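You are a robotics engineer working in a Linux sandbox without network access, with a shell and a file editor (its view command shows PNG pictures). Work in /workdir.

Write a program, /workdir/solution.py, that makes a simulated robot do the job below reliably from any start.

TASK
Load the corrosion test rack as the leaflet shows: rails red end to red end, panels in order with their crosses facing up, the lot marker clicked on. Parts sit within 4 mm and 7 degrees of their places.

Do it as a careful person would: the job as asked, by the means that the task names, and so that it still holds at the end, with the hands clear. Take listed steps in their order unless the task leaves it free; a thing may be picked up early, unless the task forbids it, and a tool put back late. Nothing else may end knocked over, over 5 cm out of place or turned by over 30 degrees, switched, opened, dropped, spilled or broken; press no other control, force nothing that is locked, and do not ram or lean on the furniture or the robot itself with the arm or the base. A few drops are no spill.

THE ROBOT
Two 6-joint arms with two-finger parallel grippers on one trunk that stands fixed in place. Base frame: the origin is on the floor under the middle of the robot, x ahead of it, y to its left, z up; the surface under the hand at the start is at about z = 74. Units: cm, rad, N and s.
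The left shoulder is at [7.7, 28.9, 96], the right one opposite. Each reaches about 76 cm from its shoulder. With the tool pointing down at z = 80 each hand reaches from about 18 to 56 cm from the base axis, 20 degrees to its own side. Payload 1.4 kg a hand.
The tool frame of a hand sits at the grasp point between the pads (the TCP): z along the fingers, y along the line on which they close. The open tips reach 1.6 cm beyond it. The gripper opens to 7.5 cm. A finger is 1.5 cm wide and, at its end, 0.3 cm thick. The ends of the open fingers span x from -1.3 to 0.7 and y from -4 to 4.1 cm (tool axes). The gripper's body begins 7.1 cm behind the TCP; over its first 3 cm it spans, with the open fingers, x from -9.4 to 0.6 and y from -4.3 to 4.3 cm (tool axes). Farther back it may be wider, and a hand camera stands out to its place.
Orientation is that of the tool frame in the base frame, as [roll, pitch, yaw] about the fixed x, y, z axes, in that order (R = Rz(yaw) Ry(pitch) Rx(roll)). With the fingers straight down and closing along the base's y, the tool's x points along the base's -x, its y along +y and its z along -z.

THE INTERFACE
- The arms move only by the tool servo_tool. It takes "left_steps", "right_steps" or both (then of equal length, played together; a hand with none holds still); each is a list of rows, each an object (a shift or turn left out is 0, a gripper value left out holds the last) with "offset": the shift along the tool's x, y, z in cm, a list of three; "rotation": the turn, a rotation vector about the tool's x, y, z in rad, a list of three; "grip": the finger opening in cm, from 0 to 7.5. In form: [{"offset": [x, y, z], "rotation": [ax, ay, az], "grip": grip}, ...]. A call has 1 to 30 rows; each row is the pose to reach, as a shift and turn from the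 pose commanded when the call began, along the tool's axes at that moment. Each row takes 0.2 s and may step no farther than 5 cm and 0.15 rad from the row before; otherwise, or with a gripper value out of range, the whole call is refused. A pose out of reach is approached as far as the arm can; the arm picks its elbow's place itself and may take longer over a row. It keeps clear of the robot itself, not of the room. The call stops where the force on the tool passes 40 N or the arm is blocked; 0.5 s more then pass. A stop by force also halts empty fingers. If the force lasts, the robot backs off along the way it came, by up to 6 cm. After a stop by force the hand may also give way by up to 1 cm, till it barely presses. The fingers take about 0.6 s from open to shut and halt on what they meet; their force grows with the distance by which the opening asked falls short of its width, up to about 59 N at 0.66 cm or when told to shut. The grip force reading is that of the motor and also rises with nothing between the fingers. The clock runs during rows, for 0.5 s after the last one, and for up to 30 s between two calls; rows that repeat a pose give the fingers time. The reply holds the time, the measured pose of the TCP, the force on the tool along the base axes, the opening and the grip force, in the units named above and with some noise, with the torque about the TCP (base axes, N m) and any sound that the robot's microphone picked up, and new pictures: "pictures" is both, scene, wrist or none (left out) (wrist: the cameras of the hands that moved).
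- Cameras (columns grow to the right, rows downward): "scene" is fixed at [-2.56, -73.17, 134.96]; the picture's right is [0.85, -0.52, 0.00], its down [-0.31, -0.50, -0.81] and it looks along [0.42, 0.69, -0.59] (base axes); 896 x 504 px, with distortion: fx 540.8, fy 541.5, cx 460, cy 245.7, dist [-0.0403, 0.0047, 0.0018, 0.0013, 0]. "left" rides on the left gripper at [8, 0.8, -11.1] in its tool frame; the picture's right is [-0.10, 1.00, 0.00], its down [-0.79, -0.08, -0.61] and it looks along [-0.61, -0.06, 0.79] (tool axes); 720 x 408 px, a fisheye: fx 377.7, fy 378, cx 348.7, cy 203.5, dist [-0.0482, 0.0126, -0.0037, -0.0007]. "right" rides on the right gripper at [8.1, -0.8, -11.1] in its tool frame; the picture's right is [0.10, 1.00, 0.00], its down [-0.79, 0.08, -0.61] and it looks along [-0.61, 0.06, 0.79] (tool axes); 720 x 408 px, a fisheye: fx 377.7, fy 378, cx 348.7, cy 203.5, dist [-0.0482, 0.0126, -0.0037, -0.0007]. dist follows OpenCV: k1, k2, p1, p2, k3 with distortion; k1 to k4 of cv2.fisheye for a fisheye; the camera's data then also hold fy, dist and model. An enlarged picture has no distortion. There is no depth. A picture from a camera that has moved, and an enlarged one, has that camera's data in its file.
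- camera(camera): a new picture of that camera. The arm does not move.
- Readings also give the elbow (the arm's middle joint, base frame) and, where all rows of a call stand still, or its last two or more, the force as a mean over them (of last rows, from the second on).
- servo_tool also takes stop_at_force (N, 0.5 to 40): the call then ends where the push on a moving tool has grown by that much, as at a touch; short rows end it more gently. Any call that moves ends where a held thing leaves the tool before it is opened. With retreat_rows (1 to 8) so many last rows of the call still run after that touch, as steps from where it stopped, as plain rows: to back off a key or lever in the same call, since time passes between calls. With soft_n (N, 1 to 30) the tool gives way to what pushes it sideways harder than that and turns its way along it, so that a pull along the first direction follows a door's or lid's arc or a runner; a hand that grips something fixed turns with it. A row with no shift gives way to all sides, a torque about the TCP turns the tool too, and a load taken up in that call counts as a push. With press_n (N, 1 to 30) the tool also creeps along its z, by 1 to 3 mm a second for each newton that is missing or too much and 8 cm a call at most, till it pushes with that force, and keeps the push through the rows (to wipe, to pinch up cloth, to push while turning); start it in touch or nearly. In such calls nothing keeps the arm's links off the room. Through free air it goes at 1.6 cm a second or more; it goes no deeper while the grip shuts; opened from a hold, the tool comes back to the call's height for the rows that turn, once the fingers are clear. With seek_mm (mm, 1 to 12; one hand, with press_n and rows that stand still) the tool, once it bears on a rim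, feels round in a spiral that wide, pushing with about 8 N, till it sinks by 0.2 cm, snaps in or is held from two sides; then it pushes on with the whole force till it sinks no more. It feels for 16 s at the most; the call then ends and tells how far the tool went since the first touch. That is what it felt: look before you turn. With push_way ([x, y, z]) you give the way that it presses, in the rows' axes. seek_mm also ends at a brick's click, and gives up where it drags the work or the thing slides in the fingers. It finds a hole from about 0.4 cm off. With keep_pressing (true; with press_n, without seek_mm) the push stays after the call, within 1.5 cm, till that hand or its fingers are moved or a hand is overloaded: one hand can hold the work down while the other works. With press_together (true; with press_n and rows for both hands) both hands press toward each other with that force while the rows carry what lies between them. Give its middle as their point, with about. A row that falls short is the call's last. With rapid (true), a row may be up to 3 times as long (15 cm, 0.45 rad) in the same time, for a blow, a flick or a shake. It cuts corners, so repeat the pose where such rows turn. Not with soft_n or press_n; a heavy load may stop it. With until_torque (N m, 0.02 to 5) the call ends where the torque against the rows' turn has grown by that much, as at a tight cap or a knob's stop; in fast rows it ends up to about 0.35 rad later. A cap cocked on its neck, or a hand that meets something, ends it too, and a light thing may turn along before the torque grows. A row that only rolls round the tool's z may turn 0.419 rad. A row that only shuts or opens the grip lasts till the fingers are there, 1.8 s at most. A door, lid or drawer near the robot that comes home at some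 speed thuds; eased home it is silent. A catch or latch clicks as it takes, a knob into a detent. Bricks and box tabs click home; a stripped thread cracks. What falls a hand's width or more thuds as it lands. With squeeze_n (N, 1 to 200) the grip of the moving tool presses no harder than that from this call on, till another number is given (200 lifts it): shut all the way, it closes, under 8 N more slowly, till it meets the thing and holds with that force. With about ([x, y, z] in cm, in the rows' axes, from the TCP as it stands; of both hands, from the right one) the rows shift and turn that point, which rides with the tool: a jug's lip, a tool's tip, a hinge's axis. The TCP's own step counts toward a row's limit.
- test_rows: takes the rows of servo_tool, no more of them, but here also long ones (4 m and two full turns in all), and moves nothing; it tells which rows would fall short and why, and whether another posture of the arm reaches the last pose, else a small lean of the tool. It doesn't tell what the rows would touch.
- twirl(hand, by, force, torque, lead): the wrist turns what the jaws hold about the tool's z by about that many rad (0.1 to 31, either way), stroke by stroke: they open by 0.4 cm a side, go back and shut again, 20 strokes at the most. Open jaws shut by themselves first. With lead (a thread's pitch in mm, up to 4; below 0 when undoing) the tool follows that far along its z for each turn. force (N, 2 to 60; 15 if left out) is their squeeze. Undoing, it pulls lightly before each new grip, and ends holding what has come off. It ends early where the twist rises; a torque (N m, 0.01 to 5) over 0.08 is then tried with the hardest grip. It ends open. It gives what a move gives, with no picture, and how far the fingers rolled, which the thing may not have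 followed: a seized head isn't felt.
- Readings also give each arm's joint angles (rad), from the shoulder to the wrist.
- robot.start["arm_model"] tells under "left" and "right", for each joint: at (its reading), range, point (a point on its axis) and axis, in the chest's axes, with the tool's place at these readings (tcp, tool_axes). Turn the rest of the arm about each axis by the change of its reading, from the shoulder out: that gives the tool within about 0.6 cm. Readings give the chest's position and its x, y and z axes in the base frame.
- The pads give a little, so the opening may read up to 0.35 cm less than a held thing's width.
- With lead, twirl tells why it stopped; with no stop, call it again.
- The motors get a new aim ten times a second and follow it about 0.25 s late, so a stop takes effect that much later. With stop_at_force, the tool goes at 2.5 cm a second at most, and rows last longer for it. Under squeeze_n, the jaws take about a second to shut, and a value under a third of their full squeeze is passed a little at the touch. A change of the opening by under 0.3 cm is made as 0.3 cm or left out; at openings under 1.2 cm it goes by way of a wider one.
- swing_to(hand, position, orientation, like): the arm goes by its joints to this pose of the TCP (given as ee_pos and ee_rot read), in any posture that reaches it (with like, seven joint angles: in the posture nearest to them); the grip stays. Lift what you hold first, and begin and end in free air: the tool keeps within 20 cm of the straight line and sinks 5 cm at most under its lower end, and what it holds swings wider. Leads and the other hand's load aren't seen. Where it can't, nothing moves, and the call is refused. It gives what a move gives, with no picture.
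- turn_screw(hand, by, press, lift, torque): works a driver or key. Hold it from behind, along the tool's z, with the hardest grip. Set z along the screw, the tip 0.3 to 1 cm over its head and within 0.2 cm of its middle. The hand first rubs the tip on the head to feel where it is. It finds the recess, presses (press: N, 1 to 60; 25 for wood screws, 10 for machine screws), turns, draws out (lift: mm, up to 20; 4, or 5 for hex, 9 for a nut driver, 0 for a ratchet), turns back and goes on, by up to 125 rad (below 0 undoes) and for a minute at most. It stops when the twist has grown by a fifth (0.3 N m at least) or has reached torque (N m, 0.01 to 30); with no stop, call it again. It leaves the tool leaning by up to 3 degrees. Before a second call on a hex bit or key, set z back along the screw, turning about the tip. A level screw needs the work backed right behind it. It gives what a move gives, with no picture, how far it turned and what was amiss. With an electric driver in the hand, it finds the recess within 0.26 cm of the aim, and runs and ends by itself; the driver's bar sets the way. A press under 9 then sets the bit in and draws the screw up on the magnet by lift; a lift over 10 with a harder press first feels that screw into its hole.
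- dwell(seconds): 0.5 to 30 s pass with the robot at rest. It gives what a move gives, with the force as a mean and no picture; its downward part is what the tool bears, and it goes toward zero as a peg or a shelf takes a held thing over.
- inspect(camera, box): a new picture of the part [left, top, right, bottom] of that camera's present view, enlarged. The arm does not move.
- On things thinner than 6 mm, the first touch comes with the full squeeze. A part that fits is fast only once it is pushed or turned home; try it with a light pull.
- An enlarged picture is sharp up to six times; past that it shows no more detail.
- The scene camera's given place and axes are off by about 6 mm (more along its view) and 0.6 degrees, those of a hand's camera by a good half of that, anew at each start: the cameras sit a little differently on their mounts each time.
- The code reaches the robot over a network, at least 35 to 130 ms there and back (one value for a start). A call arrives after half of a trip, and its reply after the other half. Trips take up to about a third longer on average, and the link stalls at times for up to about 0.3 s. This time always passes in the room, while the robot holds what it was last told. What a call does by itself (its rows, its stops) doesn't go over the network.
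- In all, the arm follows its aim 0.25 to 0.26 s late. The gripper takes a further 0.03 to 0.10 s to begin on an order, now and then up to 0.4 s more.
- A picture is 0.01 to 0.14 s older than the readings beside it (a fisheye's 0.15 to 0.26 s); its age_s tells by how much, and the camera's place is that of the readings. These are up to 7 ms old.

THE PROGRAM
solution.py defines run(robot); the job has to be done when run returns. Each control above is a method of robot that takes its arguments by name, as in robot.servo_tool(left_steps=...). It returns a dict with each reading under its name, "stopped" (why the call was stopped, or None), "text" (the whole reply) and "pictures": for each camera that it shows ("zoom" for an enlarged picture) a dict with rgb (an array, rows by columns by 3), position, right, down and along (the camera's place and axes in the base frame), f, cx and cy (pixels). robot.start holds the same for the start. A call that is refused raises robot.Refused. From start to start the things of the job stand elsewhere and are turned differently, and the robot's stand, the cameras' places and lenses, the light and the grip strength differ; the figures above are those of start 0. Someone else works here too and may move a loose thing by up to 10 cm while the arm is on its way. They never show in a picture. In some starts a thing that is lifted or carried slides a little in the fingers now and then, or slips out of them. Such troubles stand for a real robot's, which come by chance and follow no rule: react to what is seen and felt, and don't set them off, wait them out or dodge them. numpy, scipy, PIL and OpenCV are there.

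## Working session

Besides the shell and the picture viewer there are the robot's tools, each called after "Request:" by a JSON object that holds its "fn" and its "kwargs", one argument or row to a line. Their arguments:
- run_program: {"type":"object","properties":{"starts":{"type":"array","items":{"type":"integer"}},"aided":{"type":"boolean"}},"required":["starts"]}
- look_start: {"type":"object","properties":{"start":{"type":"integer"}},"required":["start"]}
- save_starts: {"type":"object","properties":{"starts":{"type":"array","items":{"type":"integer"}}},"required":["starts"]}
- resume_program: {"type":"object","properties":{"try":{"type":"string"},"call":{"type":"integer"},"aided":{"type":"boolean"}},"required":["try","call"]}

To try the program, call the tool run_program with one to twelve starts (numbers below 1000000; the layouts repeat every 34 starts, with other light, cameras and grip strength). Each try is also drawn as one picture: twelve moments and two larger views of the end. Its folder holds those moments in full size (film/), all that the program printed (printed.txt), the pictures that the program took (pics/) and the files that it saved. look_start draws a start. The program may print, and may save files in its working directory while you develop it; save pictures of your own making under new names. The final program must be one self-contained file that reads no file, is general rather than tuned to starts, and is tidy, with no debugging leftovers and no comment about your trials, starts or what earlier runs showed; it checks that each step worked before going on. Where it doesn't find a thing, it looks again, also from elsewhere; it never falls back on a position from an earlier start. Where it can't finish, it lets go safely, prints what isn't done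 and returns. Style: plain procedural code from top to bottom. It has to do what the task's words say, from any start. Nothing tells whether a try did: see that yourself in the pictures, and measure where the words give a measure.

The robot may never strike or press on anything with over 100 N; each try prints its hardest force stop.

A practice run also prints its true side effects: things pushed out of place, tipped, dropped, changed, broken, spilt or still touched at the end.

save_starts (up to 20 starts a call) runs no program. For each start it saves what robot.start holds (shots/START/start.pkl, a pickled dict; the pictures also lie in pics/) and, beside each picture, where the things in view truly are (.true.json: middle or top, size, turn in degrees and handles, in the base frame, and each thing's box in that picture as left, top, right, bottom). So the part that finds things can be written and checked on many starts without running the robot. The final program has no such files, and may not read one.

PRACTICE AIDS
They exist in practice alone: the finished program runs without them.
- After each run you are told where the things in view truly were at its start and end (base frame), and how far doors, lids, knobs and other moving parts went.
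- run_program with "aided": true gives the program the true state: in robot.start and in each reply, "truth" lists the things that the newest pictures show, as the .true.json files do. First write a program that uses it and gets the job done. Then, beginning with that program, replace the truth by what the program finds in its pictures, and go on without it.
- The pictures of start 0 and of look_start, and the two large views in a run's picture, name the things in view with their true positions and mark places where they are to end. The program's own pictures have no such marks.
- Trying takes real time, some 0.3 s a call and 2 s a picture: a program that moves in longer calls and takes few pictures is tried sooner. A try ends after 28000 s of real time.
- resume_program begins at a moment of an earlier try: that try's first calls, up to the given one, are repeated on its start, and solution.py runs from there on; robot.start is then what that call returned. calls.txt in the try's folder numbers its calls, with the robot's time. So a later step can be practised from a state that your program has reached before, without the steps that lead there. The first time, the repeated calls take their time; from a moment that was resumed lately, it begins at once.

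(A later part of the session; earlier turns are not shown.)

```bash
cd /workdir && cat src/30_arm.py src/40_motion.py
```

```text
# ---------------------------------------------------------------- arm geometry and clearance

SIDE = {'left': 1.0, 'right': -1.0}
LOWEST = np.array([-2.583, -1.535, 0.035, -1.535, 0.035, -2.059])
HIGHEST = np.array([3.019, 2.059, 3.054, 1.535, 3.106, 2.059])
SHOULDER_OUT, UPPER_ARM, FOREARM, ELBOW_BEND, WRIST, TOOL_LENGTH, TOOL_OFFSET = 2.0, 26.4, 25.22, 0.2404, 7.39, 16.65, 4.4


def arm_axis(hand):
    return np.array([6.0, 30.0 * SIDE[hand], 96.0])


def in_plane(azimuth, angle):
    """The direction at an angle from upright, in the plane of an arm."""
    return np.stack([np.sin(angle) * np.cos(azimuth), np.sin(angle) * np.sin(azimuth), np.cos(angle)], -1)


def forward(hand, joints):
    """The tool's pose, the places of shoulder, elbow, wrist and hub, and the axis of the hub."""
    q, side = np.moveaxis(np.asarray(joints, float), -1, 0), SIDE[hand]
    azimuth, pitch = -side * q[0], q[1] + q[2] + q[3]
    shoulder = arm_axis(hand) + SHOULDER_OUT * in_plane(azimuth, 0 * pitch + np.pi / 2)
    elbow = shoulder + UPPER_ARM * in_plane(azimuth, q[1])
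    wrist = elbow + FOREARM * in_plane(azimuth, q[1] + q[2] - ELBOW_BEND)
    along, inward = in_plane(azimuth, pitch), in_plane(azimuth, pitch + np.pi / 2)
    across, hub = np.cross(along, inward), wrist + WRIST * along
    swing, roll = (side * (q[4] - np.pi / 2))[..., None], (-side * q[5])[..., None]
    z = np.cos(swing) * along + np.sin(swing) * across
    x = np.cos(roll) * inward + np.sin(roll) * np.cross(z, inward)
    pose = np.zeros(pitch.shape + (4, 4))
    pose[..., :3, :] = np.stack([x, np.cross(z, x), z, hub + TOOL_LENGTH * z + TOOL_OFFSET * x], -1)
    pose[..., 3, 3] = 1
    return pose, (shoulder, elbow, wrist, hub, inward)


def solve(hand, pose):
    """The joint angles for a tool pose, and the room left to the nearest limit (below 0: out of reach)."""
    side, x, z = SIDE[hand], pose[..., :3, 0], pose[..., :3, 2]
    hub = pose[..., :3, 3] - TOOL_LENGTH * z - TOOL_OFFSET * x - arm_axis(hand)
    azimuth = np.arctan2(hub[..., 1], hub[..., 0])
    outward = in_plane(azimuth, 0 * azimuth + np.pi / 2)
    swing = np.arcsin(np.clip((z * np.cross(Z, outward)).sum(-1), -1, 1))
    pitch = np.arctan2((z * outward).sum(-1), z[..., 2]) % (2 * np.pi)
    out = np.hypot(hub[..., 0], hub[..., 1]) - SHOULDER_OUT - WRIST * np.sin(pitch)
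    up = hub[..., 2] - WRIST * np.cos(pitch)
    span = np.hypot(out, up)
    bend = np.arccos(np.clip((span ** 2 - UPPER_ARM ** 2 - FOREARM ** 2) / (2 * UPPER_ARM * FOREARM), -1, 1))
    lift = np.arctan2(out, up) - np.arctan2(FOREARM * np.sin(bend), UPPER_ARM + FOREARM * np.cos(bend))
    inward = in_plane(azimuth, pitch + np.pi / 2)
    roll = np.arctan2((x * np.cross(z, inward)).sum(-1), (x * inward).sum(-1))
    elbow = bend + ELBOW_BEND
    joints = np.stack([-side * azimuth, lift, elbow, pitch - lift - elbow, np.pi / 2 + side * swing, -side * roll], -1)
    return joints, np.minimum(np.minimum(joints - LOWEST, HIGHEST - joints).min(-1), 0.1 * (UPPER_ARM + FOREARM - span))


def hand_balls(opening):
    """Balls (x, y, z, radius) that cover a hand, with more margin the farther they are from the tips."""
    def make():
        balls, z, cuts = [], FINGER[0][0] - 0.17, np.array(FINGER[::-1]).T
        while z > -7:
            x0, x1, y0, y1 = (np.interp(z, cuts[0], row) for row in cuts[1:])
            r = (y1 - y0) / 2
            for x in np.linspace(x0 + r, x1 - r, min(4, int((x1 - x0) / (2 * r)) + 1)):
                balls += [(x, s * (opening / 2 + y0 + r), z, 1.1 * r + 0.02) for s in (-1, 1)]
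            z -= max(2.2 * r, 0.5)
        balls += [(x, y, -8.4, 2.1) for x in np.linspace(-8, -0.8, 4) for y in np.linspace(-3.6, 3.6, 4)]
        balls += [(-8.6, y, -7, 1.6) for y in np.linspace(-3.6, 3.6, 6)]
        balls += [(-TOOL_OFFSET, 0, z, 3.7) for z in (-12, -15, -18)]
        return np.array(balls + [(8.8, 0, -12.1, 2.8), (5, 0, -12.8, 1.8), (1.5, 0, -13, 2)])
    return cached(('hand', round(opening, 1)), make)


def part_balls(kind, hold):
    """Balls that cover a part, in the frame that holds it."""
    if kind == 'rail':
        balls = [(x, 0, z, 0.45) for x in np.linspace(-9.6, 9.6, 13) for z in (0.4, 2.6)]
    elif kind == 'panel':
        balls = [(0, y, z, 0.25) for y in np.linspace(-2.35, 2.35, 4) for z in np.linspace(0.15, 7.35, 6)]
    elif kind == 'base':
        balls = [(x, y, z, 0.8) for x in np.linspace(-11.7, 11.7, 13) for y in (-2.5, 2.5) for z in (0.8, 2.6)]
    else:
        balls = [(0, 0, z, 1.0) for z in (-0.5, 0.5)]
    balls = np.array(balls)
    return np.column_stack([apply(hold, balls[:, :3]), balls[:, 3]])


def arm_balls(hand, joints, balls):
    """The given balls of a hand and those of its arm, in the base frame."""
    tool, (shoulder, elbow, wrist, hub, inward) = forward(hand, joints)
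    links = [(shoulder + (elbow - shoulder) * t, 6) for t in (0.5, 0.75, 1)]
    links += [(elbow + (wrist - elbow) * t, 5) for t in (0.25, 0.5, 0.75, 1)]
    links += [(hub - 5 * inward, 4.2), ((hub + wrist) / 2 - 4 * inward, 4.2)]
    centres = np.concatenate([apply(tool, balls[:, :3]), np.stack([centre for centre, _ in links], -2)], -2)
    return centres.astype(np.float32), np.concatenate([balls[:, 3], [r for _, r in links]]).astype(np.float32)


BOXES = {
    'board': [(-16, 16, -35, 35, -2, 0)] + [(x - 0.7, x + 0.7, y - 3.1, y + 3.1, 0, 1.42) for x, y in PANEL_HOLDERS]
    + [(x - 0.88, x + 0.88, -10.5, 10.5, 0, 0.72) for x in RAIL_HOLDERS],
    'base': [(-12.5, 12.5, -3.3, 3.3, 0, RACK_FLOOR), (11, 11.8, -0.4, 0.4, 0, 4.4),
             (-12.5, -9.2, -3.3, 3.3, 0, RACK_TOP), (9.2, 12.5, -3.3, 3.3, 0, RACK_TOP),
             (-12.5, 12.5, -3.3, -2.78, 0, RACK_TOP), (-12.5, 12.5, 2.78, 3.3, 0, RACK_TOP)],
    'rail': [(-10, 10, -0.4, 0.4, 0, 3)],
    'panel': [(-0.15, 0.15, -2.5, 2.5, 0, 7.5)],
    'marker': [(-0.9, 0.9, -0.9, 0.9, -1.3, 1.3)],
}


def boxes_of(kind, pose):
    """Boxes that cover a thing, each as a pose and half sizes."""
    if kind == 'leaflet':
        return [(pose @ frame(turn=0.504 * Y) @ frame((5, 0, 15)), np.array([5.2, 21.5, 15.8]))]
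    spans = np.array(BOXES[kind], float).reshape(-1, 3, 2)
    return [(pose @ frame(span.mean(1)), np.ptp(span, axis=1) / 2) for span in spans]


def obstacles(skip=()):
    boxes = [(frame((0, 0, TABLE_Z - 50)), np.array([200, 200, 50])),
             (frame((4.6, 0, 83)), np.array([12.8, 44, 3.6])), (frame((-5, 0, 130)), np.array([4, 4, 45]))]
    for name, thing in THINGS.items():
        if name not in skip and not thing['hand']:
            boxes += boxes_of(thing['kind'], thing['pose'])
    return boxes + STATE.get('last seen', [])


def box_gaps(centres, radii, boxes, far=4.0):
    """For each set of balls, the gap to the nearest box, up to a limit."""
    gaps = np.full(centres.shape[:-2], far)
    low, high = centres.reshape(-1, 3).min(0) - far - radii.max(), centres.reshape(-1, 3).max(0) + far + radii.max()
    for pose, half in boxes:
        reach = np.abs(pose[:3, :3]) @ half
        if (pose[:3, 3] + reach > low).all() and (pose[:3, 3] - reach < high).all():
            pose = pose.astype(np.float32)
            out = np.abs((centres - pose[:3, 3]) @ pose[:3, :3]) - half.astype(np.float32)
            inside = np.minimum(np.maximum(np.maximum(out[..., 0], out[..., 1]), out[..., 2]), 0)
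            np.maximum(out, 0, out=out)
            gaps = np.minimum(gaps, (np.sqrt(np.einsum('...i,...i', out, out)) + inside - radii).min(-1))
    return gaps


def arm_gaps(hand, joints, balls, boxes):
    """The gap between an arm and the boxes, or between its hand and its own shoulder if that is less."""
    centres, radii = arm_balls(hand, joints, balls)
    gaps = box_gaps(centres, radii, boxes)
    for own in (arm_axis(hand) - 5 * Z, arm_axis(hand) + Z, (centres[..., -9:-8, :] + arm_axis(hand)) / 2, centres[..., -9:-8, :]):
        gaps = np.minimum(gaps, (norm(centres[..., :-9, :] - np.float32(own), axis=-1) - radii[:-9]).min(-1) - 6)
    return gaps


def ball_gaps(one, other):
    """The gap between two sets of balls, each given as centres and radii; the first may be a stack."""
    a, b = one[0] - other[0][0], other[0] - other[0][0]
    squares = (a * a).sum(-1)[..., None] + (b * b).sum(-1) - 2 * a @ b.T
    return ((np.sqrt(np.maximum(squares, 0)) - other[1]).min(-1) - one[1]).min(-1)


# ---------------------------------------------------------------- moving the arms
# The readings are some millimetres and degrees off the true pose. Every picture from a hand tells
# that error at one pose, and a linear model (joint offsets, sag, a skewed tool) carries it to others.

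FIX_WEIGHTS = np.array([10, 10, 10, 250, 250, 250])


class Stuck(Exception):
    """A step that cannot be done as planned."""


def note(reply):
    for hand, arm in ARMS.items():
        if hand + '_ee_pos' in reply:
            arm['read'] = frame(reply[hand + '_ee_pos'], Rotation.from_euler('xyz', reply[hand + '_ee_rot']).as_rotvec())
            arm['opening'], arm['force'] = reply[hand + '_opening'], np.array(reply[hand + '_wrist_force'])
    STATE['clicked'] = STATE.get('clicked') or any(word in str(reply.get('heard')) for word in ('snap', 'click'))
    carry_along()
    return reply


def error_terms(hand, read):
    _, (shoulder, elbow, wrist, hub, inward) = forward(hand, solve(hand, read)[0])
    across, z = unit(np.cross(Z, shoulder - arm_axis(hand))), read[..., :3, 2]
    axes = np.stack([0 * z + Z, across, across, across, inward, z], -2)
    points = np.stack([0 * z + arm_axis(hand), shoulder, elbow, wrist, hub, hub], -2)
    by_joint = np.swapaxes(np.concatenate([np.cross(axes, read[..., None, :3, 3] - points), axes], -1), -1, -2)
    torque = sum(np.cross(axes, place[..., None, :] - points)[..., 2] * mass * (np.arange(6) < last)
                 for place, mass, last in ((elbow, 0.5, 2), (wrist, 1.0, 3), (hub + 8 * z, 0.7, 5)))
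    in_tool, in_room = np.zeros_like(by_joint), 0 * by_joint + np.diag([0.7, 0.7, 0.3, 0.004, 0.004, 0.01])
    in_tool[..., :3, :3], in_tool[..., 3:, 3:] = 0.1 * read[..., :3, :3], 0.03 * read[..., :3, :3]
    return np.concatenate([0.03 * by_joint, (by_joint * torque[..., None, :])[..., 1:5] / [3000, 2000, 400, 300], in_tool, in_room], -1)


def reading_error(hand, read):
    arm = ARMS[hand]
    distance, angle = apart(arm['fix'], read)
    return error_terms(hand, read) @ arm['model'] + arm['rest'] * np.exp(-(distance / 15) ** 2 - (angle / 0.6) ** 2)[..., None]


def reading_doubt(hand):
    """The covariance of the error that is still left in the hand's pose."""
    terms = error_terms(hand, ARMS[hand]['read'])
    return terms @ inv(ARMS[hand]['normal']) @ terms.T + np.diag(1.5 / FIX_WEIGHTS) ** 2


def learn_error(hand, true, weight=1.0):
    arm = ARMS[hand]
    terms, error = error_terms(hand, arm['read']), change_of(arm['read'], true)
    distance, angle = apart(arm['fix'], arm['read'])
    weights = (FIX_WEIGHTS * weight * (0.3 if distance < 3 and angle < 0.1 else 1.0)) ** 2
    arm['normal'] += terms.T * weights @ terms
    arm['sum'] += terms.T * weights @ error
    arm['model'] = np.linalg.solve(arm['normal'], arm['sum'])
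    arm['fix'], arm['rest'] = arm['read'], error - terms @ arm['model']
    carry_along()


def tool_pose(hand):
    return moved(ARMS[hand]['read'], reading_error(hand, ARMS[hand]['read']))


def reading_for(hand, true):
    read = true
    for _ in range(3 if true.ndim == 2 else 1):
        read = moved(true, -reading_error(hand, read))
    return read


def carry_along():
    for thing in THINGS.values():
        if thing['hand']:
            thing['pose'] = tool_pose(thing['hand']) @ thing['hold']
        elif thing['seated']:
            thing['pose'] = THINGS['base']['pose'] @ thing['seat'] if 'base' in THINGS else np.eye(4)


def load_of(hand):
    return next((name for name, thing in THINGS.items() if thing['hand'] == hand), None)


def middle_of(thing):
    return apply(thing['pose'], [thing['shape']['points'].mean(0)])[0]


def lose(name, complaint='the %s is not where it was'):
    """Forgets a thing that is not where it should be; the search for it begins there."""
    lost = STATE['lost'] = THINGS.pop(name)
    group = [lost] + [thing for thing in THINGS.values() if thing['seated'] and name == 'base']
    STATE['last seen'] = [box for thing in group if not thing['hand'] for box in boxes_of(thing['kind'], thing['pose'])]
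    carry_along()
    raise Stuck(complaint % name)


def is_empty(hand, width):
    return ARMS[hand]['opening'] < max(width - 0.45, 0.1)


def follow(hand, path, share=0.1, **options):
    """Plays a list of poses, given as readings, and keeps track of the pose that is commanded.

    The given share of the arm's lag at the end is made up for in the moves that follow."""
    arm, load = ARMS[hand], load_of(hand)
    for first in range(0, len(path), 28):
        part = np.array(path[first:first + 28])
        rows = [dict(offset=step[:3, 3].tolist(), rotation=turn_of(step).tolist()) for step in inv(arm['order']) @ part]
        reply = note(STATE['robot'].servo_tool(**{hand + '_steps': rows + rows[-1:]}, **options))
        log('  servo', hand, len(rows), 'F', arm['force'], 'op', arm['opening'], 'lag', change_of(part[-1], arm['read']) * [1, 1, 1, 57, 57, 57], reply=reply)  #DBG
        if reply['stopped']:
            passed = np.array([pose for a, b in zip([arm['order'], *part], part) for pose in line(a, b, 0.05)])
            distances, angles = apart(passed, arm['read'])
            nearest = (distances + 10 * angles).argmin()
            arm['order'] = passed[nearest] if distances[nearest] < 0.6 and angles[nearest] < 0.03 else arm['read']
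        else:
            arm['order'] = moved(part[-1], share * (first + 28 >= len(path)) * change_of(part[-1], arm['read']))
        if load and is_empty(hand, THINGS[load]['width']):
            lose(load)
        if reply['stopped']:
            break
    return reply


def line(start, goal, step=1.5):
    change = change_of(start, goal)
    count = int(max(1, np.ceil(norm(change[:3]) / step), np.ceil(norm(change[3:]) / min(0.08, step / 10))))
    return [moved(start, change * (k + 1) / count) for k in range(count)]


def move_line(hand, goal, step=1.5, **options):
    return follow(hand, line(ARMS[hand]['order'], reading_for(hand, goal), step), **options)


def feel_along(hand, goals, slack=0.45):
    """Goes through poses in short steps; gives up, and says so, where something holds the tool back."""
    for start, goal in zip([tool_pose(hand), *goals], goals):
        for pose in line(start, goal, 0.6):
            stopped = move_line(hand, pose, 0.25, share=0, stop_at_force=35)['stopped']
            if stopped or apart(tool_pose(hand), pose)[0] > slack:
                return False
    return True


def set_grip(hand, opening, rows=2, **options):
    steps = [dict(grip=float(np.clip(opening, 0, 7.5)))] * rows
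    reply = note(STATE['robot'].servo_tool(**{hand + '_steps': steps}, **options))
    log('grip', hand, opening, reply['stopped'], 'op', ARMS[hand]['opening'], 'F', ARMS[hand]['force'], reply[hand + '_gripper_force'], reply=reply)  #DBG
    return reply


def carried_balls(hand):
    name, balls = load_of(hand), hand_balls(ARMS[hand]['opening'])
    return np.vstack([balls, part_balls(THINGS[name]['kind'], THINGS[name]['hold'])]) if name else balls


def free_space(hand, joints):
    """The gap between an arm, with its load, and all else, for a stack of joint angles."""
    other = OTHER[hand]
    own = arm_balls(hand, joints, carried_balls(hand))
    others = arm_balls(other, solve(other, tool_pose(other))[0], carried_balls(other))
    gaps = arm_gaps(hand, joints, carried_balls(hand), obstacles())
    near = (norm(own[0] - others[0][0], axis=-1).min(-1) < 30) | (ball_gaps(own, (others[0][-9:], others[1][-9:])) < 5)
    if near.any():
        gaps[near] = np.minimum(gaps[near], ball_gaps((own[0][near], own[1]), others))
    hub = forward(hand, joints)[1][3] - arm_axis(hand)
    return np.minimum(gaps, (hub * in_plane(-SIDE[hand] * joints[..., 0], 0 * joints[..., 0] + np.pi / 2)).sum(-1) - 10)


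def between(hand, here, there, spacing):
    """Joint angles on the line from here to there, so close that no part of the hand moves farther than the spacing."""
    poses = forward(hand, np.linspace(here, there, 9))[0]
    distances, angles = apart(poses[:-1], poses[1:])
    return np.linspace(here, there, 2 + int(8.4 * np.maximum(distances, 27 * angles).max() / spacing))[1:]


def route(hand, start, goal):
    """Joint angles to pass through on a clear way from start to goal, or None. Where need be it rises at both ends."""
    ends = np.array([start, goal])
    end_gaps, end_poses = free_space(hand, ends), forward(hand, ends)[0]

    def clear(joints, margin):
        distances = norm(forward(hand, joints)[0][..., None, :3, 3] - end_poses[:, :3, 3], axis=-1)
        return (free_space(hand, joints) >= np.minimum((end_gaps - 0.25 + 0.1 * distances).min(-1), margin)).all(-1)

    if clear(between(hand, start, goal, 1.2), 3.5):
        return ends
    for noise, margin in ((0.03, 3.5), (0.15, 3.5), (0.3, 3.5), (0.15, 2), (0.3, 2), (0.5, 2), (0.5, 2), (0.7, 2)):
        lifts = RANDOM.uniform(0, 10, (40, 2, 1)) * (Z + RANDOM.normal(size=(40, 2, 3)) * noise)
        lifted, room = solve(hand, shifted(end_poses, lifts))
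        lifted = np.where(room[..., None] > 0.03, lifted, ends)
        vias = lifted[:, :1] + np.diff(lifted, axis=1) * np.sort(RANDOM.uniform(0, 1, (40, 2, 1)), 1)
        vias += noise * ((RANDOM.normal(size=(40, 1, 6)) + 0.4 * RANDOM.normal(size=(40, 2, 6))) * [0.5, 1, 1, 1, 0.7, 0.7] - [0, 0.7, 0, 0, 0, 0])
        vias = np.clip(vias, LOWEST + [0.1, 0.1, 0.4, 0.1, 0.3, 0.1], HIGHEST - 0.1)
        ways = np.concatenate([np.tile(start, (40, 1, 1)), lifted[:, :1], vias, lifted[:, 1:], np.tile(goal, (40, 1, 1))], 1)
        ways = ways[clear(np.linspace(ways[:, :-1], ways[:, 1:], 5, False, axis=2).reshape(40, -1, 6), margin)]
        for way in ways[np.argsort(norm(np.diff(ways, axis=1), axis=-1).sum(1))][:8]:
            if clear(np.vstack([between(hand, here, there, 1.2) for here, there in zip(way, way[1:])]), margin):
                return way
    return None


def travel(hand, goal):
    """Takes the tool to a pose through free air."""
    start, end = solve(hand, np.array([tool_pose(hand), goal]))[0]
    ends, room = solve(hand, np.array([ARMS[hand]['order'], reading_for(hand, goal)]))
    corners = route(hand, start, end) if room[1] > -0.02 else None
    if corners is None:
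        raise Stuck('no clear way for the %s hand' % hand)
    corners = corners + np.linspace(ends[0] - start, ends[1] - end, len(corners))
    corners[1:] = np.clip(corners[1:], LOWEST + [0.02, 0.02, 0.3, 0.02, 0.02, 0.02], HIGHEST - 0.02)
    path = []
    for here, there in zip(corners, corners[1:]):
        path += list(forward(hand, np.vstack([between(hand, here, there, 3.5), there]))[0])
    reply = follow(hand, path)
    if apart(ARMS[hand]['read'], path[-1])[0] > 2.5:
        raise Stuck('the %s hand stopped on its way: %s' % (hand, reply['stopped']))
```

```bash
cd /workdir && cat src/70_plan.py
```

```text
# ---------------------------------------------------------------- choosing grasps

HOVER = 5.5  # how far from a grasp or a seat the straight approach begins
TIP = FINGER[0][0]
HANDOVER_COST, REGRASP_COST = 4.0, 3.0


def grasp_rows(kind):
    """Grasps as: the point gripped, the closing line, the approach, how far the tips pass the point, width and cost."""
    def fan(point, closing, first, second, tilts, depth, width, cost):
        return [(point, sign * closing, np.cos(t) * first + np.sin(t) * second, depth, width, cost + 0.6 * t * t * (kind != 'marker'))
                for t in np.radians(tilts) for sign in (1, -1)]

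    rows = []
    if kind == 'base':
        for x in (-4, 0, 4):
            rows += fan((x, 0, 2.5), Y, -Z, X, (-30, -15, 0, 15, 30), 0.75, 6.55, 0.1 * abs(x))
    if kind == 'rail':
        for x in -8.47 + 2.897 * np.arange(7):
            rows += fan((x, 0, 1.95), Y, -Z, X, range(-45, 46, 15), 0.75, 0.8, 0.008 * x * x)
            for side in (1, -1):
                rows += fan((x - 0.3, 0, 1.5), Z, side * Y, X, (-20, 0, 20), 0.1, 3.0, 0.5 + 0.015 * x * x)
    if kind == 'panel':
        for y in (-1.3, 0, 1.3):
            rows += fan((0, y, 6.4), X, -Z, Y, range(-60, 61, 15), 0.75, 0.3, 0.15 * abs(y))
            rows += fan((0, y, 1.1), X, Z, Y, (-45, 0, 45), 0.75, 0.3, 0.3)
        rows += fan((0, 0, 6.4), Y, -Z, X, range(-60, 61, 15), 0.75, 5.0, 0.7)
        for side in (1, -1):
            rows += fan((0, -1.4 * side, 2), X, side * Y, Z, (-30, 0, 30), 0.75, 0.3, 0.3)
            rows += fan((0, 0, 3.75), Y, side * X, Z, (0,), 0.05, 5.0, 1.2)
            for z, way in ((6.4, -Z), (1.1, Z)):
                for tilt in (0, 20, 35, 50):
                    rows += fan((0, 0, z), Y, side * X, way, (tilt,), 0.05 - 0.6 * np.tan(np.radians(tilt)), 5.0, 1.2)
    if kind == 'marker':
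        for depth in (0.35, 0.65):
            rows += fan((0, 0, 0.15), Y, -Z, X, [0, 15, 30, 38, 46, 54, 62, 75, 90, 105, 120, 135, 150], depth, 1.8, 0.65 - depth)
    return rows


def grasps_of(kind):
    def make():
        rows = grasp_rows(kind)
        poses = [from_axes(closing, way, point + (depth - TIP) * way) for point, closing, way, depth, _, _ in rows]
        return np.array(poses), np.array([row[4] for row in rows]), np.array([row[5] for row in rows])
    return cached(('grasps', kind), make)


def wide_opening(width):
    return min(7.5, width + 1.8)


def release_opening(width):
    return min(7.5, max(width + 0.65, 1.2))


def way_out(pose):
    """The direction in which a thing leaves its place: along its slot, or straight up."""
    return np.where(pose[..., 2:3, 2] > 0.7, pose[..., :3, 2], Z)


def reach_costs(hand, name, poses, grasps, widths, opening):
    """For each pose of a thing and each grasp, the cost of the straight approach; infinite where it is not possible."""
    path = shifted((poses[:, None] @ grasps)[:, :, None], way_out(poses)[:, None, None] * np.array([[0], [2.5], [HOVER]]))
    joints, room = solve(hand, path)
    room, gaps, boxes = room.min(-1), np.full(room.shape[:2], -1.0), obstacles([name])
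    near = (room > -0.06) & (path[:, :, 0, 2, 2] < 0)
    room[~near] = -1
    if near.any():
        room[near] = solve(hand, reading_for(hand, path[near]))[1].min(-1)
    for width in set(widths):
        some = (room > 0.035) & (widths == width)
        if some.any():
            gaps[some] = in_parts(lambda part: arm_gaps(hand, part, hand_balls(opening(width)), boxes).min(-1), joints[some])
    return np.where(gaps > 0.02, 0.07 / np.maximum(room, 0.01) + 0.05 / (np.maximum(gaps, 0) + 0.08), np.inf)


def in_hand_view(points):
    """Whether points, given in the tool frame, show in the hand's camera beside the shut fingers."""
    angle = np.arctan2(8 - points[..., 0], points[..., 2] + 11.1)
    return (angle > 0.17) & ((angle < 0.5) | (np.abs(points[..., 1]) > 2))


def blind_costs(kind, grasps):
    """What it costs that a grasp hides from the camera the corners that go in first, and what lies below them."""
    corners = {'rail': [(-10, 0, 0), (10, 0, 0)], 'panel': [(0, -2.5, 0), (0, 2.5, 0), (0, 0, 0)]}.get(kind)
    return sum(0.75 * ~in_hand_view(apply(inv(grasps), corners - below * Z)).any(1) for below in (0, 3)) if corners else 0


def pick_leans(thing):
    """Ways in which a resting thing may give as the fingers shut on it, each with its cost."""
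    if thing['kind'] == 'rail':
        leans = np.array([0, -0.1, 0.1, -0.2, 0.2])
        return frame(turn=leans[:, None] * X), 7 * np.abs(leans)
    if thing['kind'] == 'marker' and abs(thing['pose'][2, 2]) > 0.7:
        return frame(turn=np.arange(8)[:, None] * np.pi / 4 * Z), np.zeros(8)
    return np.eye(4)[None], np.zeros(1)


def clear_on_board(name, poses, gap):
    """Which poses of a thing lie well on the board and clear of all that stands on it."""
    kind = kind_of(name)
    balls = part_balls(kind, np.eye(4))
    feet = [(x, y, 0) for x in (-11.43, 11.43) for y in (-2.42, 2.42)] if kind == 'base' else balls[:, :3]
    standing = [(pose, half) for pose, half in obstacles([name]) if pose[2, 3] + half[2] > BOARD_Z + 0.3]
    on_board = (np.abs(apply(inv(THINGS['board']['pose']) @ poses, feet)[..., :2]) < np.array([16, 35]) - gap).all((1, 2))
    return on_board & (box_gaps(apply(poses, balls[:, :3]), balls[:, 3], standing) > gap)


def free_rests(name, count):
    """Poses in which a part can be put down for a new grip: a panel in an empty slot, other parts on the board."""
    if name in PANELS:
        slots = [seat_pose(other) for other in PANELS[PANELS.index(name):] if not is_seated(other)]
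        return THINGS['base']['pose'] @ np.array([slot @ frame(turn=turn * Z) for slot in slots for turn in (0, np.pi)])
    turn, height = RESTS[kind_of(name)][0]
    tries = RANDOM.uniform((-15, -33, -np.pi), (12, 33, np.pi), (3000, 3))
    poses = THINGS['board']['pose'] @ frame(tries * (1, 1, 0), tries * Z) @ frame(height * Z, turn)
    near = np.minimum(*(norm(poses[:, :2, 3] - arm_axis(hand)[:2], axis=1) for hand in HANDS)) < 50
    return poses[near & clear_on_board(name, poses, 1.2 if name in RAILS else 2.5)][:count]


def seats_of(name):
    """The poses, in the frame of the base, in which a part is rightly placed."""
    if name in RAILS:
        taken = [(inv(THINGS['base']['pose']) @ THINGS[other]['pose'])[1, 3]
                 for other in RAILS if other != name and is_seated(other)]
        return np.array([seat_pose(name, side) for side in (1, -1) if not any(y * side > 0 for y in taken)])
    return seat_pose(name) @ frame(turn=np.arange(24 if name == 'marker' else 1)[:, None] * np.pi / 12 * Z)


def meeting_poses(kind):
    """Poses in which a part might be handed over."""
    def make():
        places = RANDOM.uniform((26, -14, 90), (46, 14, 104), (2500, 3))
        turns = Rotation.from_quat(RANDOM.normal(size=(2500, 4))).as_rotvec()
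        return frame(places, turns) @ frame(-shape(kind)['points'].mean(0))
    return cached(('meetings', kind), make)


def meeting_room(hand, kind, grasps):
    """For each grasp, the meeting poses that a hand reaches with room to spare."""
    tools = grasps @ frame([[[0, 0, 0]], [-HOVER * Z]])
    return in_parts(lambda poses: solve(hand, poses[:, None, None] @ tools)[1].min(1) > 0.15, meeting_poses(kind), 50).T.astype(np.float32)


def hand_gaps(grasps, widths, holder, holder_width):
    """The gap between the holding hand and another that comes in with each of the grasps."""
    held = hand_balls(release_opening(holder_width))
    gaps = np.zeros(len(grasps))
    for width in set(widths):
        balls = hand_balls(wide_opening(width))
        centres = apply(inv(holder) @ grasps[widths == width], balls[:, :3]).astype(np.float32)
        gaps[widths == width] = ball_gaps((centres, balls[:, 3]), (held[:, :3].astype(np.float32), held[:, 3]))
    return gaps


def handover_costs(giver, kind, holds, hold_widths):
    """For each hold of the giver and each grasp of the other hand, the cost of a handover."""
    grasps, widths, _ = grasps_of(kind)
    taker = cached(('room', kind, OTHER[giver]), lambda: meeting_room(OTHER[giver], kind, grasps))
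    chances = meeting_room(giver, kind, holds) @ taker.T
    gaps = np.array([hand_gaps(grasps, widths, hold, width) for hold, width in zip(holds, hold_widths)])
    return np.where((chances > 0) & (gaps > 0.6), HANDOVER_COST + 3 / (chances + 1) + 1 / np.maximum(gaps, 0.6), np.inf)


def meeting_for(giver, name, grasp, width):
    """The best pose of a held part for handing it to the other hand, or None."""
    thing, taker = THINGS[name], OTHER[giver]
    hold, poses = inv(thing['hold']), meeting_poses(thing['kind'])
    for noise in (0.15, 0.08):
        room = np.minimum.reduce([solve(hand, poses @ tool @ frame(-back * Z))[1]
                                  for hand, tool in ((giver, hold), (taker, grasp)) for back in (0, HOVER)])
        best = poses[np.argsort(-room)[:20]]
        poses = moved(np.repeat(best, 15, 0), RANDOM.normal(size=(300, 6)) * noise * [15, 15, 15, 1, 1, 1])
    worth = []
    for pose in best:
        (own_joints, own_room), (joints, room) = solve(giver, pose @ hold), solve(taker, pose @ grasp @ frame([[0, 0, 0], -HOVER * Z]))
        own, other = arm_balls(giver, own_joints, carried_balls(giver)), arm_balls(taker, joints, hand_balls(wide_opening(width)))
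        gap = min(arm_gaps(giver, own_joints, carried_balls(giver), obstacles()),
                  arm_gaps(taker, joints, hand_balls(wide_opening(width)), obstacles()).min(),
                  ball_gaps(other, (own[0][-9:], own[1][-9:])).min(),
                  min(ball_gaps(own, (centres[-9:], other[1][-9:])) for centres in other[0]))
        worth.append(min(own_room, room.min(), 0.1 * (gap - 1.5)))
    return best[np.argmax(worth)] if max(worth) > 0.07 else None


def plan(name, goals):
    """The next step that brings a thing nearer to one of the goal poses, or None.

    Works back from the goal: what each grasp of each hand still costs, with up to two changes of grip."""
    thing = THINGS[name]
    kind, holder = thing['kind'], thing['hand']
    grasps, widths, costs = grasps_of(kind)
    count = len(grasps)
    if not len(goals):
        return None
    if holder:
        grasps, widths, costs = np.concatenate([grasps, [inv(thing['hold'])]]), np.append(widths, thing['width']), np.append(costs, 0)
    placing = {hand: reach_costs(hand, name, goals, grasps, widths, release_opening) + blind_costs(kind, grasps) for hand in HANDS}
    left = {hand: placing[hand].min(0) for hand in HANDS}
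    if holder:
        first = {hand: np.where((np.arange(count + 1) == count) & (hand == holder), 0, np.inf)[None] for hand in HANDS}
        options = [(left[holder][-1], 'place', goals[placing[holder][:, -1].argmin()], None)]
    else:
        leans, lean_costs = pick_leans(thing)
        first = {hand: reach_costs(hand, name, thing['pose'] @ leans, grasps, widths, wide_opening) + lean_costs[:, None] + costs
                 for hand in HANDS}
    rests, handing = None, None
    for changes in (1, 2):
        if min((first[hand] + left[hand]).min() for hand in HANDS) < 2 + changes * REGRASP_COST or kind == 'base':
            break
        after = dict(left)
        if rests is None:
            rests = free_rests(name, 60)
            resting = {hand: reach_costs(hand, name, rests, grasps, widths, wide_opening) for hand in HANDS} if len(rests) else {}
        for hand in resting:
            onward = np.minimum(*((resting[next_hand] + costs + after[next_hand])[:, :count].min(1) for next_hand in HANDS))
            total = resting[hand] + onward[:, None] + REGRASP_COST + (kind == 'panel') * blind_costs(kind, grasps)
            left[hand] = np.minimum(left[hand], total.min(0))
            if hand == holder:
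                options.append((total[:, -1].min(), 'rest', rests[total[:, -1].argmin()], None))
        if kind != 'marker' and min((first[hand] + left[hand]).min() for hand in HANDS) > 2 + changes * HANDOVER_COST:
            if handing is None:
                handing = {hand: cached(('handing', kind, hand), lambda: handover_costs(hand, kind, grasps[:count], widths[:count]))
                           for hand in HANDS}
                if holder:
                    handing = {hand: np.vstack([handing[hand], handover_costs(hand, kind, grasps[-1:], widths[-1:])]) for hand in HANDS}
            for hand in HANDS:
                total = handing[hand] + (costs + after[OTHER[hand]])[:count]
                left[hand] = np.minimum(left[hand], total.min(1))
                if hand == holder:
                    options += [(total[-1, k], 'hand over', grasps[k], widths[k]) for k in np.argsort(total[-1])[:6]]
    if not holder:
        hand = min(HANDS, key=lambda hand: (first[hand] + left[hand]).min())
        total = first[hand] + left[hand] + RANDOM.uniform(0, 0.05 + 0.4 * STATE['setbacks'], first[hand].shape)
        lean, k = np.unravel_index(total.argmin(), total.shape)
        if np.isfinite(total[lean, k]):
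            return dict(do='pick', hand=hand, grasp=grasps[k], lean=leans[lean], width=widths[k], cost=total[lean, k])
    for cost, action, pose, width in sorted(options, key=lambda option: option[0]) if holder else []:
        if np.isfinite(cost) and action != 'hand over':
            return dict(do=action, hand=holder, goal=pose, cost=cost)
        meeting = meeting_for(holder, name, pose, width) if np.isfinite(cost) else None
        if meeting is not None:
            return dict(do=action, hand=holder, goal=meeting, grasp=pose, width=width, cost=cost)
    return None


def level(pose):
    return frame((*pose[:2, 3], BOARD_Z), np.arctan2(pose[1, 0], pose[0, 0]) * Z)


def steady_poses():
    """The nearest poses in which the base stands with all its feet on the board."""
    changes = RANDOM.uniform(-1, 1, (4000, 6)) * RANDOM.uniform(0, 1, (4000, 1)) * (10, 10, 0, 0, 0, 0.4)
    changes = changes[np.argsort(norm(changes * (1, 1, 1, 1, 1, 8), axis=1))]
    poses = moved(np.tile(level(THINGS['base']['pose']), (4000, 1, 1)), changes)
    return poses[clear_on_board('base', poses, 0.5)][:5]


def base_is_steady():
    feet = apply(THINGS['base']['pose'], [(x, y, 0) for x in (-11.5, 11.5) for y in (-2.5, 2.5)])
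    return (np.abs(feet[:, 2] - ground(feet)) < 0.3).all() and THINGS['base']['pose'][2, 2] > 0.999


def vantage(hand, target, facing=Z):
    """A tool pose from which the hand's camera has a clear view of a point, best along a given normal, or None."""
    ways = unit(RANDOM.normal(size=(3000, 3)) * (1, 1, 0.4) + 1.2 * Z)
    distances = RANDOM.uniform(20, 45, 3000)
    sideways = unit(np.cross(ways, RANDOM.normal(size=(3000, 3))))
    cameras = frame(target + ways * distances[:, None])
    cameras[:, :3, :3] = np.stack([sideways, np.cross(sideways, ways), -ways], -1)
    tools = cameras @ frame(turn=-0.25 * X) @ inv(ARMS[hand]['mount'])
    joints, room = solve(hand, tools)
    costs = distances / 15 + 1.5 * (1 - np.abs(ways @ facing)) + 0.2 * np.abs(joints[:, 5]) + RANDOM.uniform(0, 0.3, 3000)
    fair = np.nonzero((room > 0.12) & (tools[:, 2, 3] > 88))[0]
    fair = fair[np.argsort(costs[fair])[:150]]
    if len(fair):
        bodies = list(THINGS.values()) + [body for body in robot_bodies() if body['camera'] != hand]
        fair = fair[(free_space(hand, joints[fair]) > 2.5) & (cast(target, ways[fair], bodies)[0] > distances[fair])]
    return tools[fair[0]] if len(fair) else None
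```

```bash
cd /workdir && cat src/75_look.py; cat dev/dbg.py; cat lg sm crop
```

```text
# ---------------------------------------------------------------- looking

LOOKOUTS = [(x, y, 3) for x, y in ((0, -22), (0, 22), (0, 0), (-14, -35), (-14, 35), (14, -25), (14, 25), (-16, 0))]  # on the board


def new_view(camera, picture=None):
    """A view, with the pose that its camera is expected to have."""
    picture = picture or STATE['robot'].camera(camera=camera)['pictures'][camera]
    if camera == 'scene':
        return make_view(camera, picture, STATE['scene']['pose'] if 'scene' in STATE else given_pose(picture))
    return make_view(camera, picture, tool_pose(camera) @ ARMS[camera]['mount'])


def calibrate(hand):
    """Finds how the camera truly sits on a hand, from where it shows the fingers."""
    doubt = doubt_of(0.25, 0.003)
    for opening in (2.5, 7.5):
        set_grip(hand, opening, 3)
        view = new_view(hand)
        fingers = [body for body in view['robot'] if body['name'] == hand + ' fingers']
        motion, found, _, left = fit([view], fingers, view['pose'][:3, 3], doubt)
        if found[0] > 0.4:
            ARMS[hand]['mount'], doubt = inv(motion @ tool_pose(hand)) @ view['pose'], 2 * left
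        log('mount', hand, opening, found, ARMS[hand]['mount'][:3, 3])  #DBG
    ARMS[hand]['order'] = ARMS[hand]['read']
    return dict(view, pose=tool_pose(hand) @ ARMS[hand]['mount'])


def locate(view):
    """Corrects a view by the things that stand still; a hand's view so tells where that hand truly is."""
    camera = view['camera']
    if camera == 'scene':
        doubt, pivot = doubt_of(0.05, 0.001) if STATE['scene']['located'] else doubt_of(0.8, 0.012), None
    else:
        doubt, pivot = reading_doubt(camera), tool_pose(camera)[:3, 3]
    for still, widening in ((None, 1), ([THINGS['board']], 2), (None, 9)):
        trial = dict(view, robot=[dict(body) for body in view['robot']])
        match = align_camera(trial, widening * doubt, pivot, still)
        log(' locate', camera, match, change_of(tool_pose(camera), trial['pose'] @ inv(ARMS[camera]['mount'])) * [1, 1, 1, 57, 57, 57] if camera in ARMS else '')  #DBG
        if match > 0.5:
            view.update(trial, located=True)
            if camera == 'scene':
                STATE['scene'] = view
            else:
                learn_error(camera, view['pose'] @ inv(ARMS[camera]['mount']))
            return True
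    return False


def look(camera):
    view = new_view(camera)
    locate(view)
    snap('look', view)  #DBG
    return view


def close_up(view, point, radius):
    """An enlarged view of a point, from a camera that has not moved since the given view; none if it is out of sight."""
    pixel = project(view, point[None])[0]
    if not inside(view, pixel, 10):
        return []
    half = np.clip(radius * view['focal'][0] / norm(point - view['pose'][:3, 3]), 55, 190)
    pixel = np.clip(pixel, half + 1, view['size'] - half - 1)
    picture = STATE['robot'].inspect(camera=view['camera'], box=[int(v) for v in (*pixel - half, *pixel + half)])['pictures']['zoom']
    zoom = make_view(view['camera'], picture, view['pose'] @ inv(view['given']) @ given_pose(picture))
    trial = dict(zoom, camera=None)
    match = align_camera(trial, doubt_of(0.12, 0.001), point)
    log(' zoom', view['camera'], match, (trial['pose'] @ inv(zoom['pose']) @ frame(point))[:3, 3] - point)  #DBG
    zoom.update(pose=trial['pose'] if match > 0.5 else zoom['pose'], located=match > 0.5 or view['located'])
    snap('zoom', zoom)  #DBG
    return [zoom]


def believe(views, thing, narrow, wide):
    """Takes on the better of two fits, each given as a share of edges, a count of points and a pose.

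    Tells whether the thing is there, or None where the views show too little of it."""
    edges, points, pose = narrow
    if wide[0] > edges + 0.07 and wide[1] > 40:
        shown = sum(len(visible_edges(view, [dict(thing, pose=wide[2])])[0]) for view in views)
        before = sum(len(visible_edges(view, [thing])[0]) for view in views)
        if (wide[0] - 0.3) * min(shown / max(before, 1), 1) > edges - 0.3 + 0.07:
            edges, points, pose = wide
    colours, count = paint_share(views, dict(thing, pose=pose))
    log('  match', thing['name'], 'edges', narrow[0], wide[0], points, 'colours', colours, count, change_of(thing['pose'], pose) * [1, 1, 1, 57, 57, 57])  #DBG
    if edges > 0.6 or (edges > 0.48 and (colours > 0.3 or count < 20)):
        thing['pose'] = pose
        return True
    return False if points > 40 else None


def spread_of(thing, doubt):
    """How far a part's corners may be off within a doubt."""
    return np.sqrt(np.trace(doubt[:3, :3]) + np.trace(doubt[3:, 3:]) * {'marker': 0.2, 'panel': 4}.get(thing['kind'], 3) ** 2)


def examine(name, views):
    """Refines the pose of a thing at rest, and tells whether it is still about there."""
    thing, fits = THINGS[name], []
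    flat = name == 'base' and base_is_steady()
    for shift, tilt in ((0.12, 0.003), (0.5, 0.003 if flat else 0.03)):
        trial = dict(thing)
        match = adjust(views, trial, shift, shift / {'marker': 1.5, 'panel': 4}.get(thing['kind'], 10), tilt)
        fits.append((*match, level(trial['pose']) if flat else trial['pose']))
    there = believe(views, thing, *fits)
    carry_along()
    return there


def notice_changes(view):
    """Checks that a view does not show bare ground where a loose thing should be."""
    for name, thing in list(THINGS.items()):
        if view['located'] and name not in ('board', 'leaflet') and not thing['hand'] and not thing['seated']:
            pixels, seen = showing(view, thing, *spots_of(thing)[:2])
            bare = sample(painted(view, 'wood') | painted(view, 'table') & (name != 'blue'), pixels[seen])
            if bare.sum() > max(15, 0.6 * len(bare)) and examine(name, [view]) is False:
                lose(name)


def between_pads(hold, grasp):
    """The nearest hold that the pads allow: a part can only slide and swing between them."""
    slip = hold @ grasp
    return frame(slip[:3, 3] * (1, 0, 1), turn_of(slip) * Y) @ inv(grasp)


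def check_hold(name, views):
    """Refines how a part sits in the fingers, and tells whether the views showed that well."""
    thing, fits = THINGS[name], []
    tool = tool_pose(thing['hand'])
    start = dict(thing, pose=tool @ between_pads(thing['hold'], thing['grasp']))
    for slide, swing in ((0.06, 0.01), (0.5, 0.15)):
        doubt = doubt_of(np.array([slide, 0.03, slide]), np.array([0.005, swing, 0.005]), tool)
        motion, found, counts, left = fit(views, [start], apply(tool, [(0, 0, 1)])[0], doubt)
        fits.append((found[0] * min(1, counts[0] / 15), counts[0], motion @ start['pose']))
    there = believe(views, thing, *fits)
    thing['hold'] = inv(tool) @ thing['pose']
    log('  hold', name, change_of(np.eye(4), thing['hold'] @ thing['grasp']) * [1, 1, 1, 57, 57, 57], 'spread', spread_of(thing, left), len(views))  #DBG
    accuracy(name)  #DBG
    return bool(there) and spread_of(thing, left) < 0.15


def park(hand):
    """Takes an arm out of the way, to its side or behind, whichever hides less from the scene camera."""
    side, eye = SIDE[hand], STATE['scene']['pose'][:3, 3]
    goals = frame([(20, 55 * side, 98), (-7, 53 * side, 99)], np.outer([1.0, 2.1], side * Z)) @ frame(turn=np.pi * Y)
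    rays = unit(apply(THINGS['board']['pose'], [(x, y, 3) for x in range(-18, 19, 6) for y in range(-36, 37, 6)]) - eye)
    centres, radii = arm_balls(hand, solve(hand, goals)[0], hand_balls(2))
    hidden = (norm(np.cross(centres[:, :, None] - eye, rays), axis=-1) < radii[:, None] + 3).any(1).mean(1)
    goal = goals[np.argmin(hidden + [0, 0.03])]
    if apart(tool_pose(hand), goal)[0] > 4:
        travel(hand, goal)


def look_at(point, facing=Z):
    """A view of a point from a free hand, if one can get there."""
    for hand in sorted(HANDS, key=lambda hand: norm(arm_axis(hand) - point)):
        if not load_of(hand):
            if not load_of(OTHER[hand]) and norm(tool_pose(OTHER[hand])[:3, 3] - point) < 35:
                park(OTHER[hand])
            goal = vantage(hand, point, facing)
            if goal is not None:
                travel(hand, goal)
                return [look(hand)]
    return []


def side_views(thing):
    """An enlarged view of a part, from a free hand that faces it."""
    facing = tool_pose(thing['hand'])[:3, 1] if thing['hand'] and thing['kind'] == 'rail' else thing['pose'][:3, 0]
    size = np.ptp(thing['shape']['points'], axis=0).max() / 2 + 6
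    return [zoom for view in look_at(middle_of(thing), facing) if view['located'] for zoom in close_up(view, middle_of(thing) - 2 * Z, size)]


def missing():
    return [name for name in ('base',) + RAILS + ('marker',) + PANELS if name not in THINGS]


def spot_missing(views):
    views = [view for view in views if view['located']]
    lost = STATE.get('lost')
    if views and lost and lost['name'] in missing() and not lost['hand']:
        THINGS[lost['name']] = lost
        if not examine(lost['name'], views):
            del THINGS[lost['name']]
        carry_along()
    if views:
        spot_in_holders(views)
        for name in missing():
            spot(name, views)
        carry_along()


def search():
    """Looks for the things that are missing, from ever more places."""
    places = list(apply(THINGS['board']['pose'], LOOKOUTS))
    if 'lost' in STATE:
        near = middle_of(STATE['lost']) * (1, 1, 0) + places[0] * Z
        places = [near] + sorted(places, key=lambda place: norm(place - near))
    for hand in HANDS:
        park(hand)
    scene = look('scene')
    for place in places:
        if missing():
            log('search', missing(), place)  #DBG
            spot_missing(close_up(scene, place, 18) + look_at(place) + [scene])
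    STATE['last seen'] = []
    if missing():
        raise Stuck('cannot find: ' + ', '.join(missing()))


def make_sure_of(name, visits):
    """Looks more closely until it is plain which way round a panel or the marker lies."""
    thing = THINGS[name]
    for visit in range(visits + 1):
        if not thing['sure'] and thing['kind'] in ('panel', 'marker'):
            views = side_views(thing) if visit else close_up(STATE['scene'], middle_of(thing), 5)
            if views and (check_hold(name, views) if thing['hand'] else examine(name, views)):
                read_marks(views, thing)


def survey(robot):
    """Gets to know the arms and finds the board, the leaflet and the parts."""
    STATE.update(robot=robot, setbacks=0)
    for hand in HANDS:
        ARMS[hand] = dict(normal=np.eye(22), sum=np.zeros(22), model=np.zeros(22), fix=np.eye(4), rest=np.zeros(6))
    note(robot.start)
    for hand, arm in ARMS.items():
        arm['mount'] = inv(arm['read']) @ given_pose(robot.start['pictures'][hand])
    views = [new_view('scene', robot.start['pictures']['scene'])] + [calibrate(hand) for hand in HANDS]
    others = [(28, 32, 103), (22, 48, 103), (32, 14, 105)]
    while not spot_board(views):
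        if not others:
            raise Stuck('cannot find the board')
        x, y, z = others.pop(0)
        for hand in HANDS:
            travel(hand, frame((x, y * SIDE[hand], z), (np.pi - 0.25) * Y))
        views = [new_view(camera) for camera in ('scene',) + HANDS]
    STATE['scene'] = views[0]
    views = [view for view in views if locate(view)]
    spot_leaflet(views)
    for hand in HANDS:
        park(hand)
    views = [view for view in views if view['fisheye']] + [look('scene')]
    views += [zoom for place in apply(THINGS['board']['pose'], LOOKOUTS[:3]) for zoom in close_up(views[-1], place, 18)]
    spot_missing(views)
    for name in ORDER:
        if name in THINGS:
            read_marks(views, THINGS[name])
            make_sure_of(name, 0)
import pickle as _pk, time as _tm
np.set_printoptions(precision=2, suppress=True, linewidth=200)
_LOG = {}
def log(*a, reply=None):
    if 'f' not in _LOG: _LOG['f'] = open('log.txt', 'a'); _LOG['n'] = 0
    if reply is not None:
        _LOG['t'] = reply.get('time', _LOG.get('t', 0))
        extra = [l for l in reply.get('text', '').split('\n') if l.split(':')[0].replace('left_', '').replace('right_', '') not in ('time', 'ee_pos', 'ee_rot', 'wrist_force', 'wrist_torque', 'opening', 'gripper_force', 'joint angles', 'elbow', 'chest position', 'chest axes', 'mean force', '') and 'joints allow' not in l]
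        if extra: a = a + ('TEXT', ' | '.join(extra)[:400])
    print('%6.1f' % _LOG.get('t', 0), *[round(float(x), 2) if isinstance(x, (float, np.floating)) else x for x in a], file=_LOG['f'], flush=True)
def snap(tag, view):
    _LOG['n'] = _LOG.get('n', 0) + 1
    im = view['rgb'][:, :, ::-1].copy()
    st = RANDOM.bit_generator.state
    for movers, col in (([t for t in THINGS.values() if not t['hand']], (0, 255, 0)), ([t for t in THINGS.values() if t['hand']], (255, 0, 255))):
        if movers:
            for u in project(view, visible_edges(view, movers)[0]): cv2.circle(im, (int(u[0] * 16 + .5), int(u[1] * 16 + .5)), 8, col, -1, cv2.LINE_AA, 4)
    cv2.imwrite('s%03d.jpg' % _LOG['n'], im)
    strip = lambda d: {k: v for k, v in d.items() if k not in ('shape', 'smooth', 'maps', 'colours', 'robot', 'rgb')}
    _pk.dump(dict(arms=ARMS, state={k: (strip(v) if k == 'scene' else v) for k, v in STATE.items() if k != 'robot'}, things={n: strip(t) for n, t in THINGS.items()}, view=strip(view), png=cv2.imencode('.png', view['rgb'])[1]), open('s%03d.pkl' % _LOG['n'], 'wb'))
    log(' snap', _LOG['n'], tag, view['camera'], 'cpu', _tm.process_time(), 'wall', _tm.time() - _LOG.setdefault('w', _tm.time()))
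def report():
    for n, t in THINGS.items(): log('THING', n, middle_of(t), turn_of(t['pose']) * 57.3, t['sure'], t['votes'])
def accuracy(name):
    T = _LOG.get('truth')
    if not T or 'base' not in THINGS or name == 'base': return
    t = THINGS[name]
    mid = lambda t: apply(t['pose'], [(t['shape']['points'].min(0) + t['shape']['points'].max(0)) / 2])[0]
    key = 'rail' if name in RAILS else name + ' ' if name in PANELS else name
    c = [np.array(x['centre']) for x in T if key in x['name'] and 'plug' not in x['name'] and 'lead' not in x['name']]
    b = [np.array(x['centre']) for x in T if 'rack base' in x['name']]
    if c and b:
        c = min(c, key=lambda p: norm(p - mid(t)))
        err = (mid(t) - mid(THINGS['base']) - 0.05 * Z) - (c - b[0])
        log('  ACC', name, err, 'tool', err @ tool_pose(t['hand'])[:3, :3], 'baseerr', mid(THINGS['base']) - b[0])
class _Robot:
    def __init__(self, r): self._r = r; self.start = r.start; self.Refused = r.Refused
    def __getattr__(self, k):
        def call(**a):
            r = getattr(self._r, k)(**a)
            if k == 'camera' and r.get('truth'): _LOG['truth'] = r['truth']['things'] if isinstance(r['truth'], dict) else r['truth']
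            return r
        return call
_run = run
def run(robot):
    import resource
    try: _run(_Robot(robot))
    finally: log('RSS', resource.getrusage(resource.RUSAGE_SELF).ru_maxrss // 1024, 'cpu', _tm.process_time())
#!/bin/bash
# lg run pattern
grep -h "${2:-STEP\|SET\|inserted\|seat check\|TEXT\|closing}" /workdir/runs/$1*/log.txt | cut -c1-${3:-150}
#!/usr/bin/env python3
import sys,glob,cv2,os
import numpy as np
ims=[]
for a in sys.argv[2:]:
    s_,n=a.split(':');d=glob.glob('/workdir/runs/%s_start%s'%(sys.argv[1],s_))[0]
    im=cv2.imread('%s/s%03d.jpg'%(d,int(n)));s=408/im.shape[0];im=cv2.resize(im,None,fx=s,fy=s,interpolation=cv2.INTER_AREA)[:,:720]
    im=np.pad(im,((0,408-im.shape[0]),(0,720-im.shape[1]),(0,0)));cv2.putText(im,a,(5,20),0,.7,(0,0,255),2);ims.append(im)
if len(ims)%2 and len(ims)>1:ims.append(0*ims[0])
if os.path.exists('/workdir/my/m.png'):os.remove('/workdir/my/m.png')
cv2.imwrite('/workdir/my/m.png',np.vstack([np.hstack(ims[k:k+2]) for k in range(0,len(ims),2)]))
#!/usr/bin/env python3
# crop RUN S:n:x:y:half ... -> my/m.png : enlarged crops (raw picture + overlay points)
import sys,glob,cv2,os,pickle
import numpy as np
ims=[]
for a in sys.argv[2:]:
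    s_,n,x,y,h=map(int,a.split(':'));d='/workdir/runs/%s_start%s'%(sys.argv[1],s_)
    im=cv2.imread('%s/s%03d.jpg'%(d,n));im=np.pad(im,((h,h),(h,h),(0,0)))[y:y+2*h,x:x+2*h]
    im=cv2.resize(im,(440,440),interpolation=cv2.INTER_CUBIC);cv2.putText(im,a,(5,20),0,.6,(0,0,255),2);ims.append(im)
while len(ims)%3 and len(ims)>3:ims.append(0*ims[0])
if os.path.exists('/workdir/my/m.png'):os.remove('/workdir/my/m.png')
cv2.imwrite('/workdir/my/m.png',np.vstack([np.hstack(ims[k:k+3]) for k in range(0,len(ims),3)]))
```

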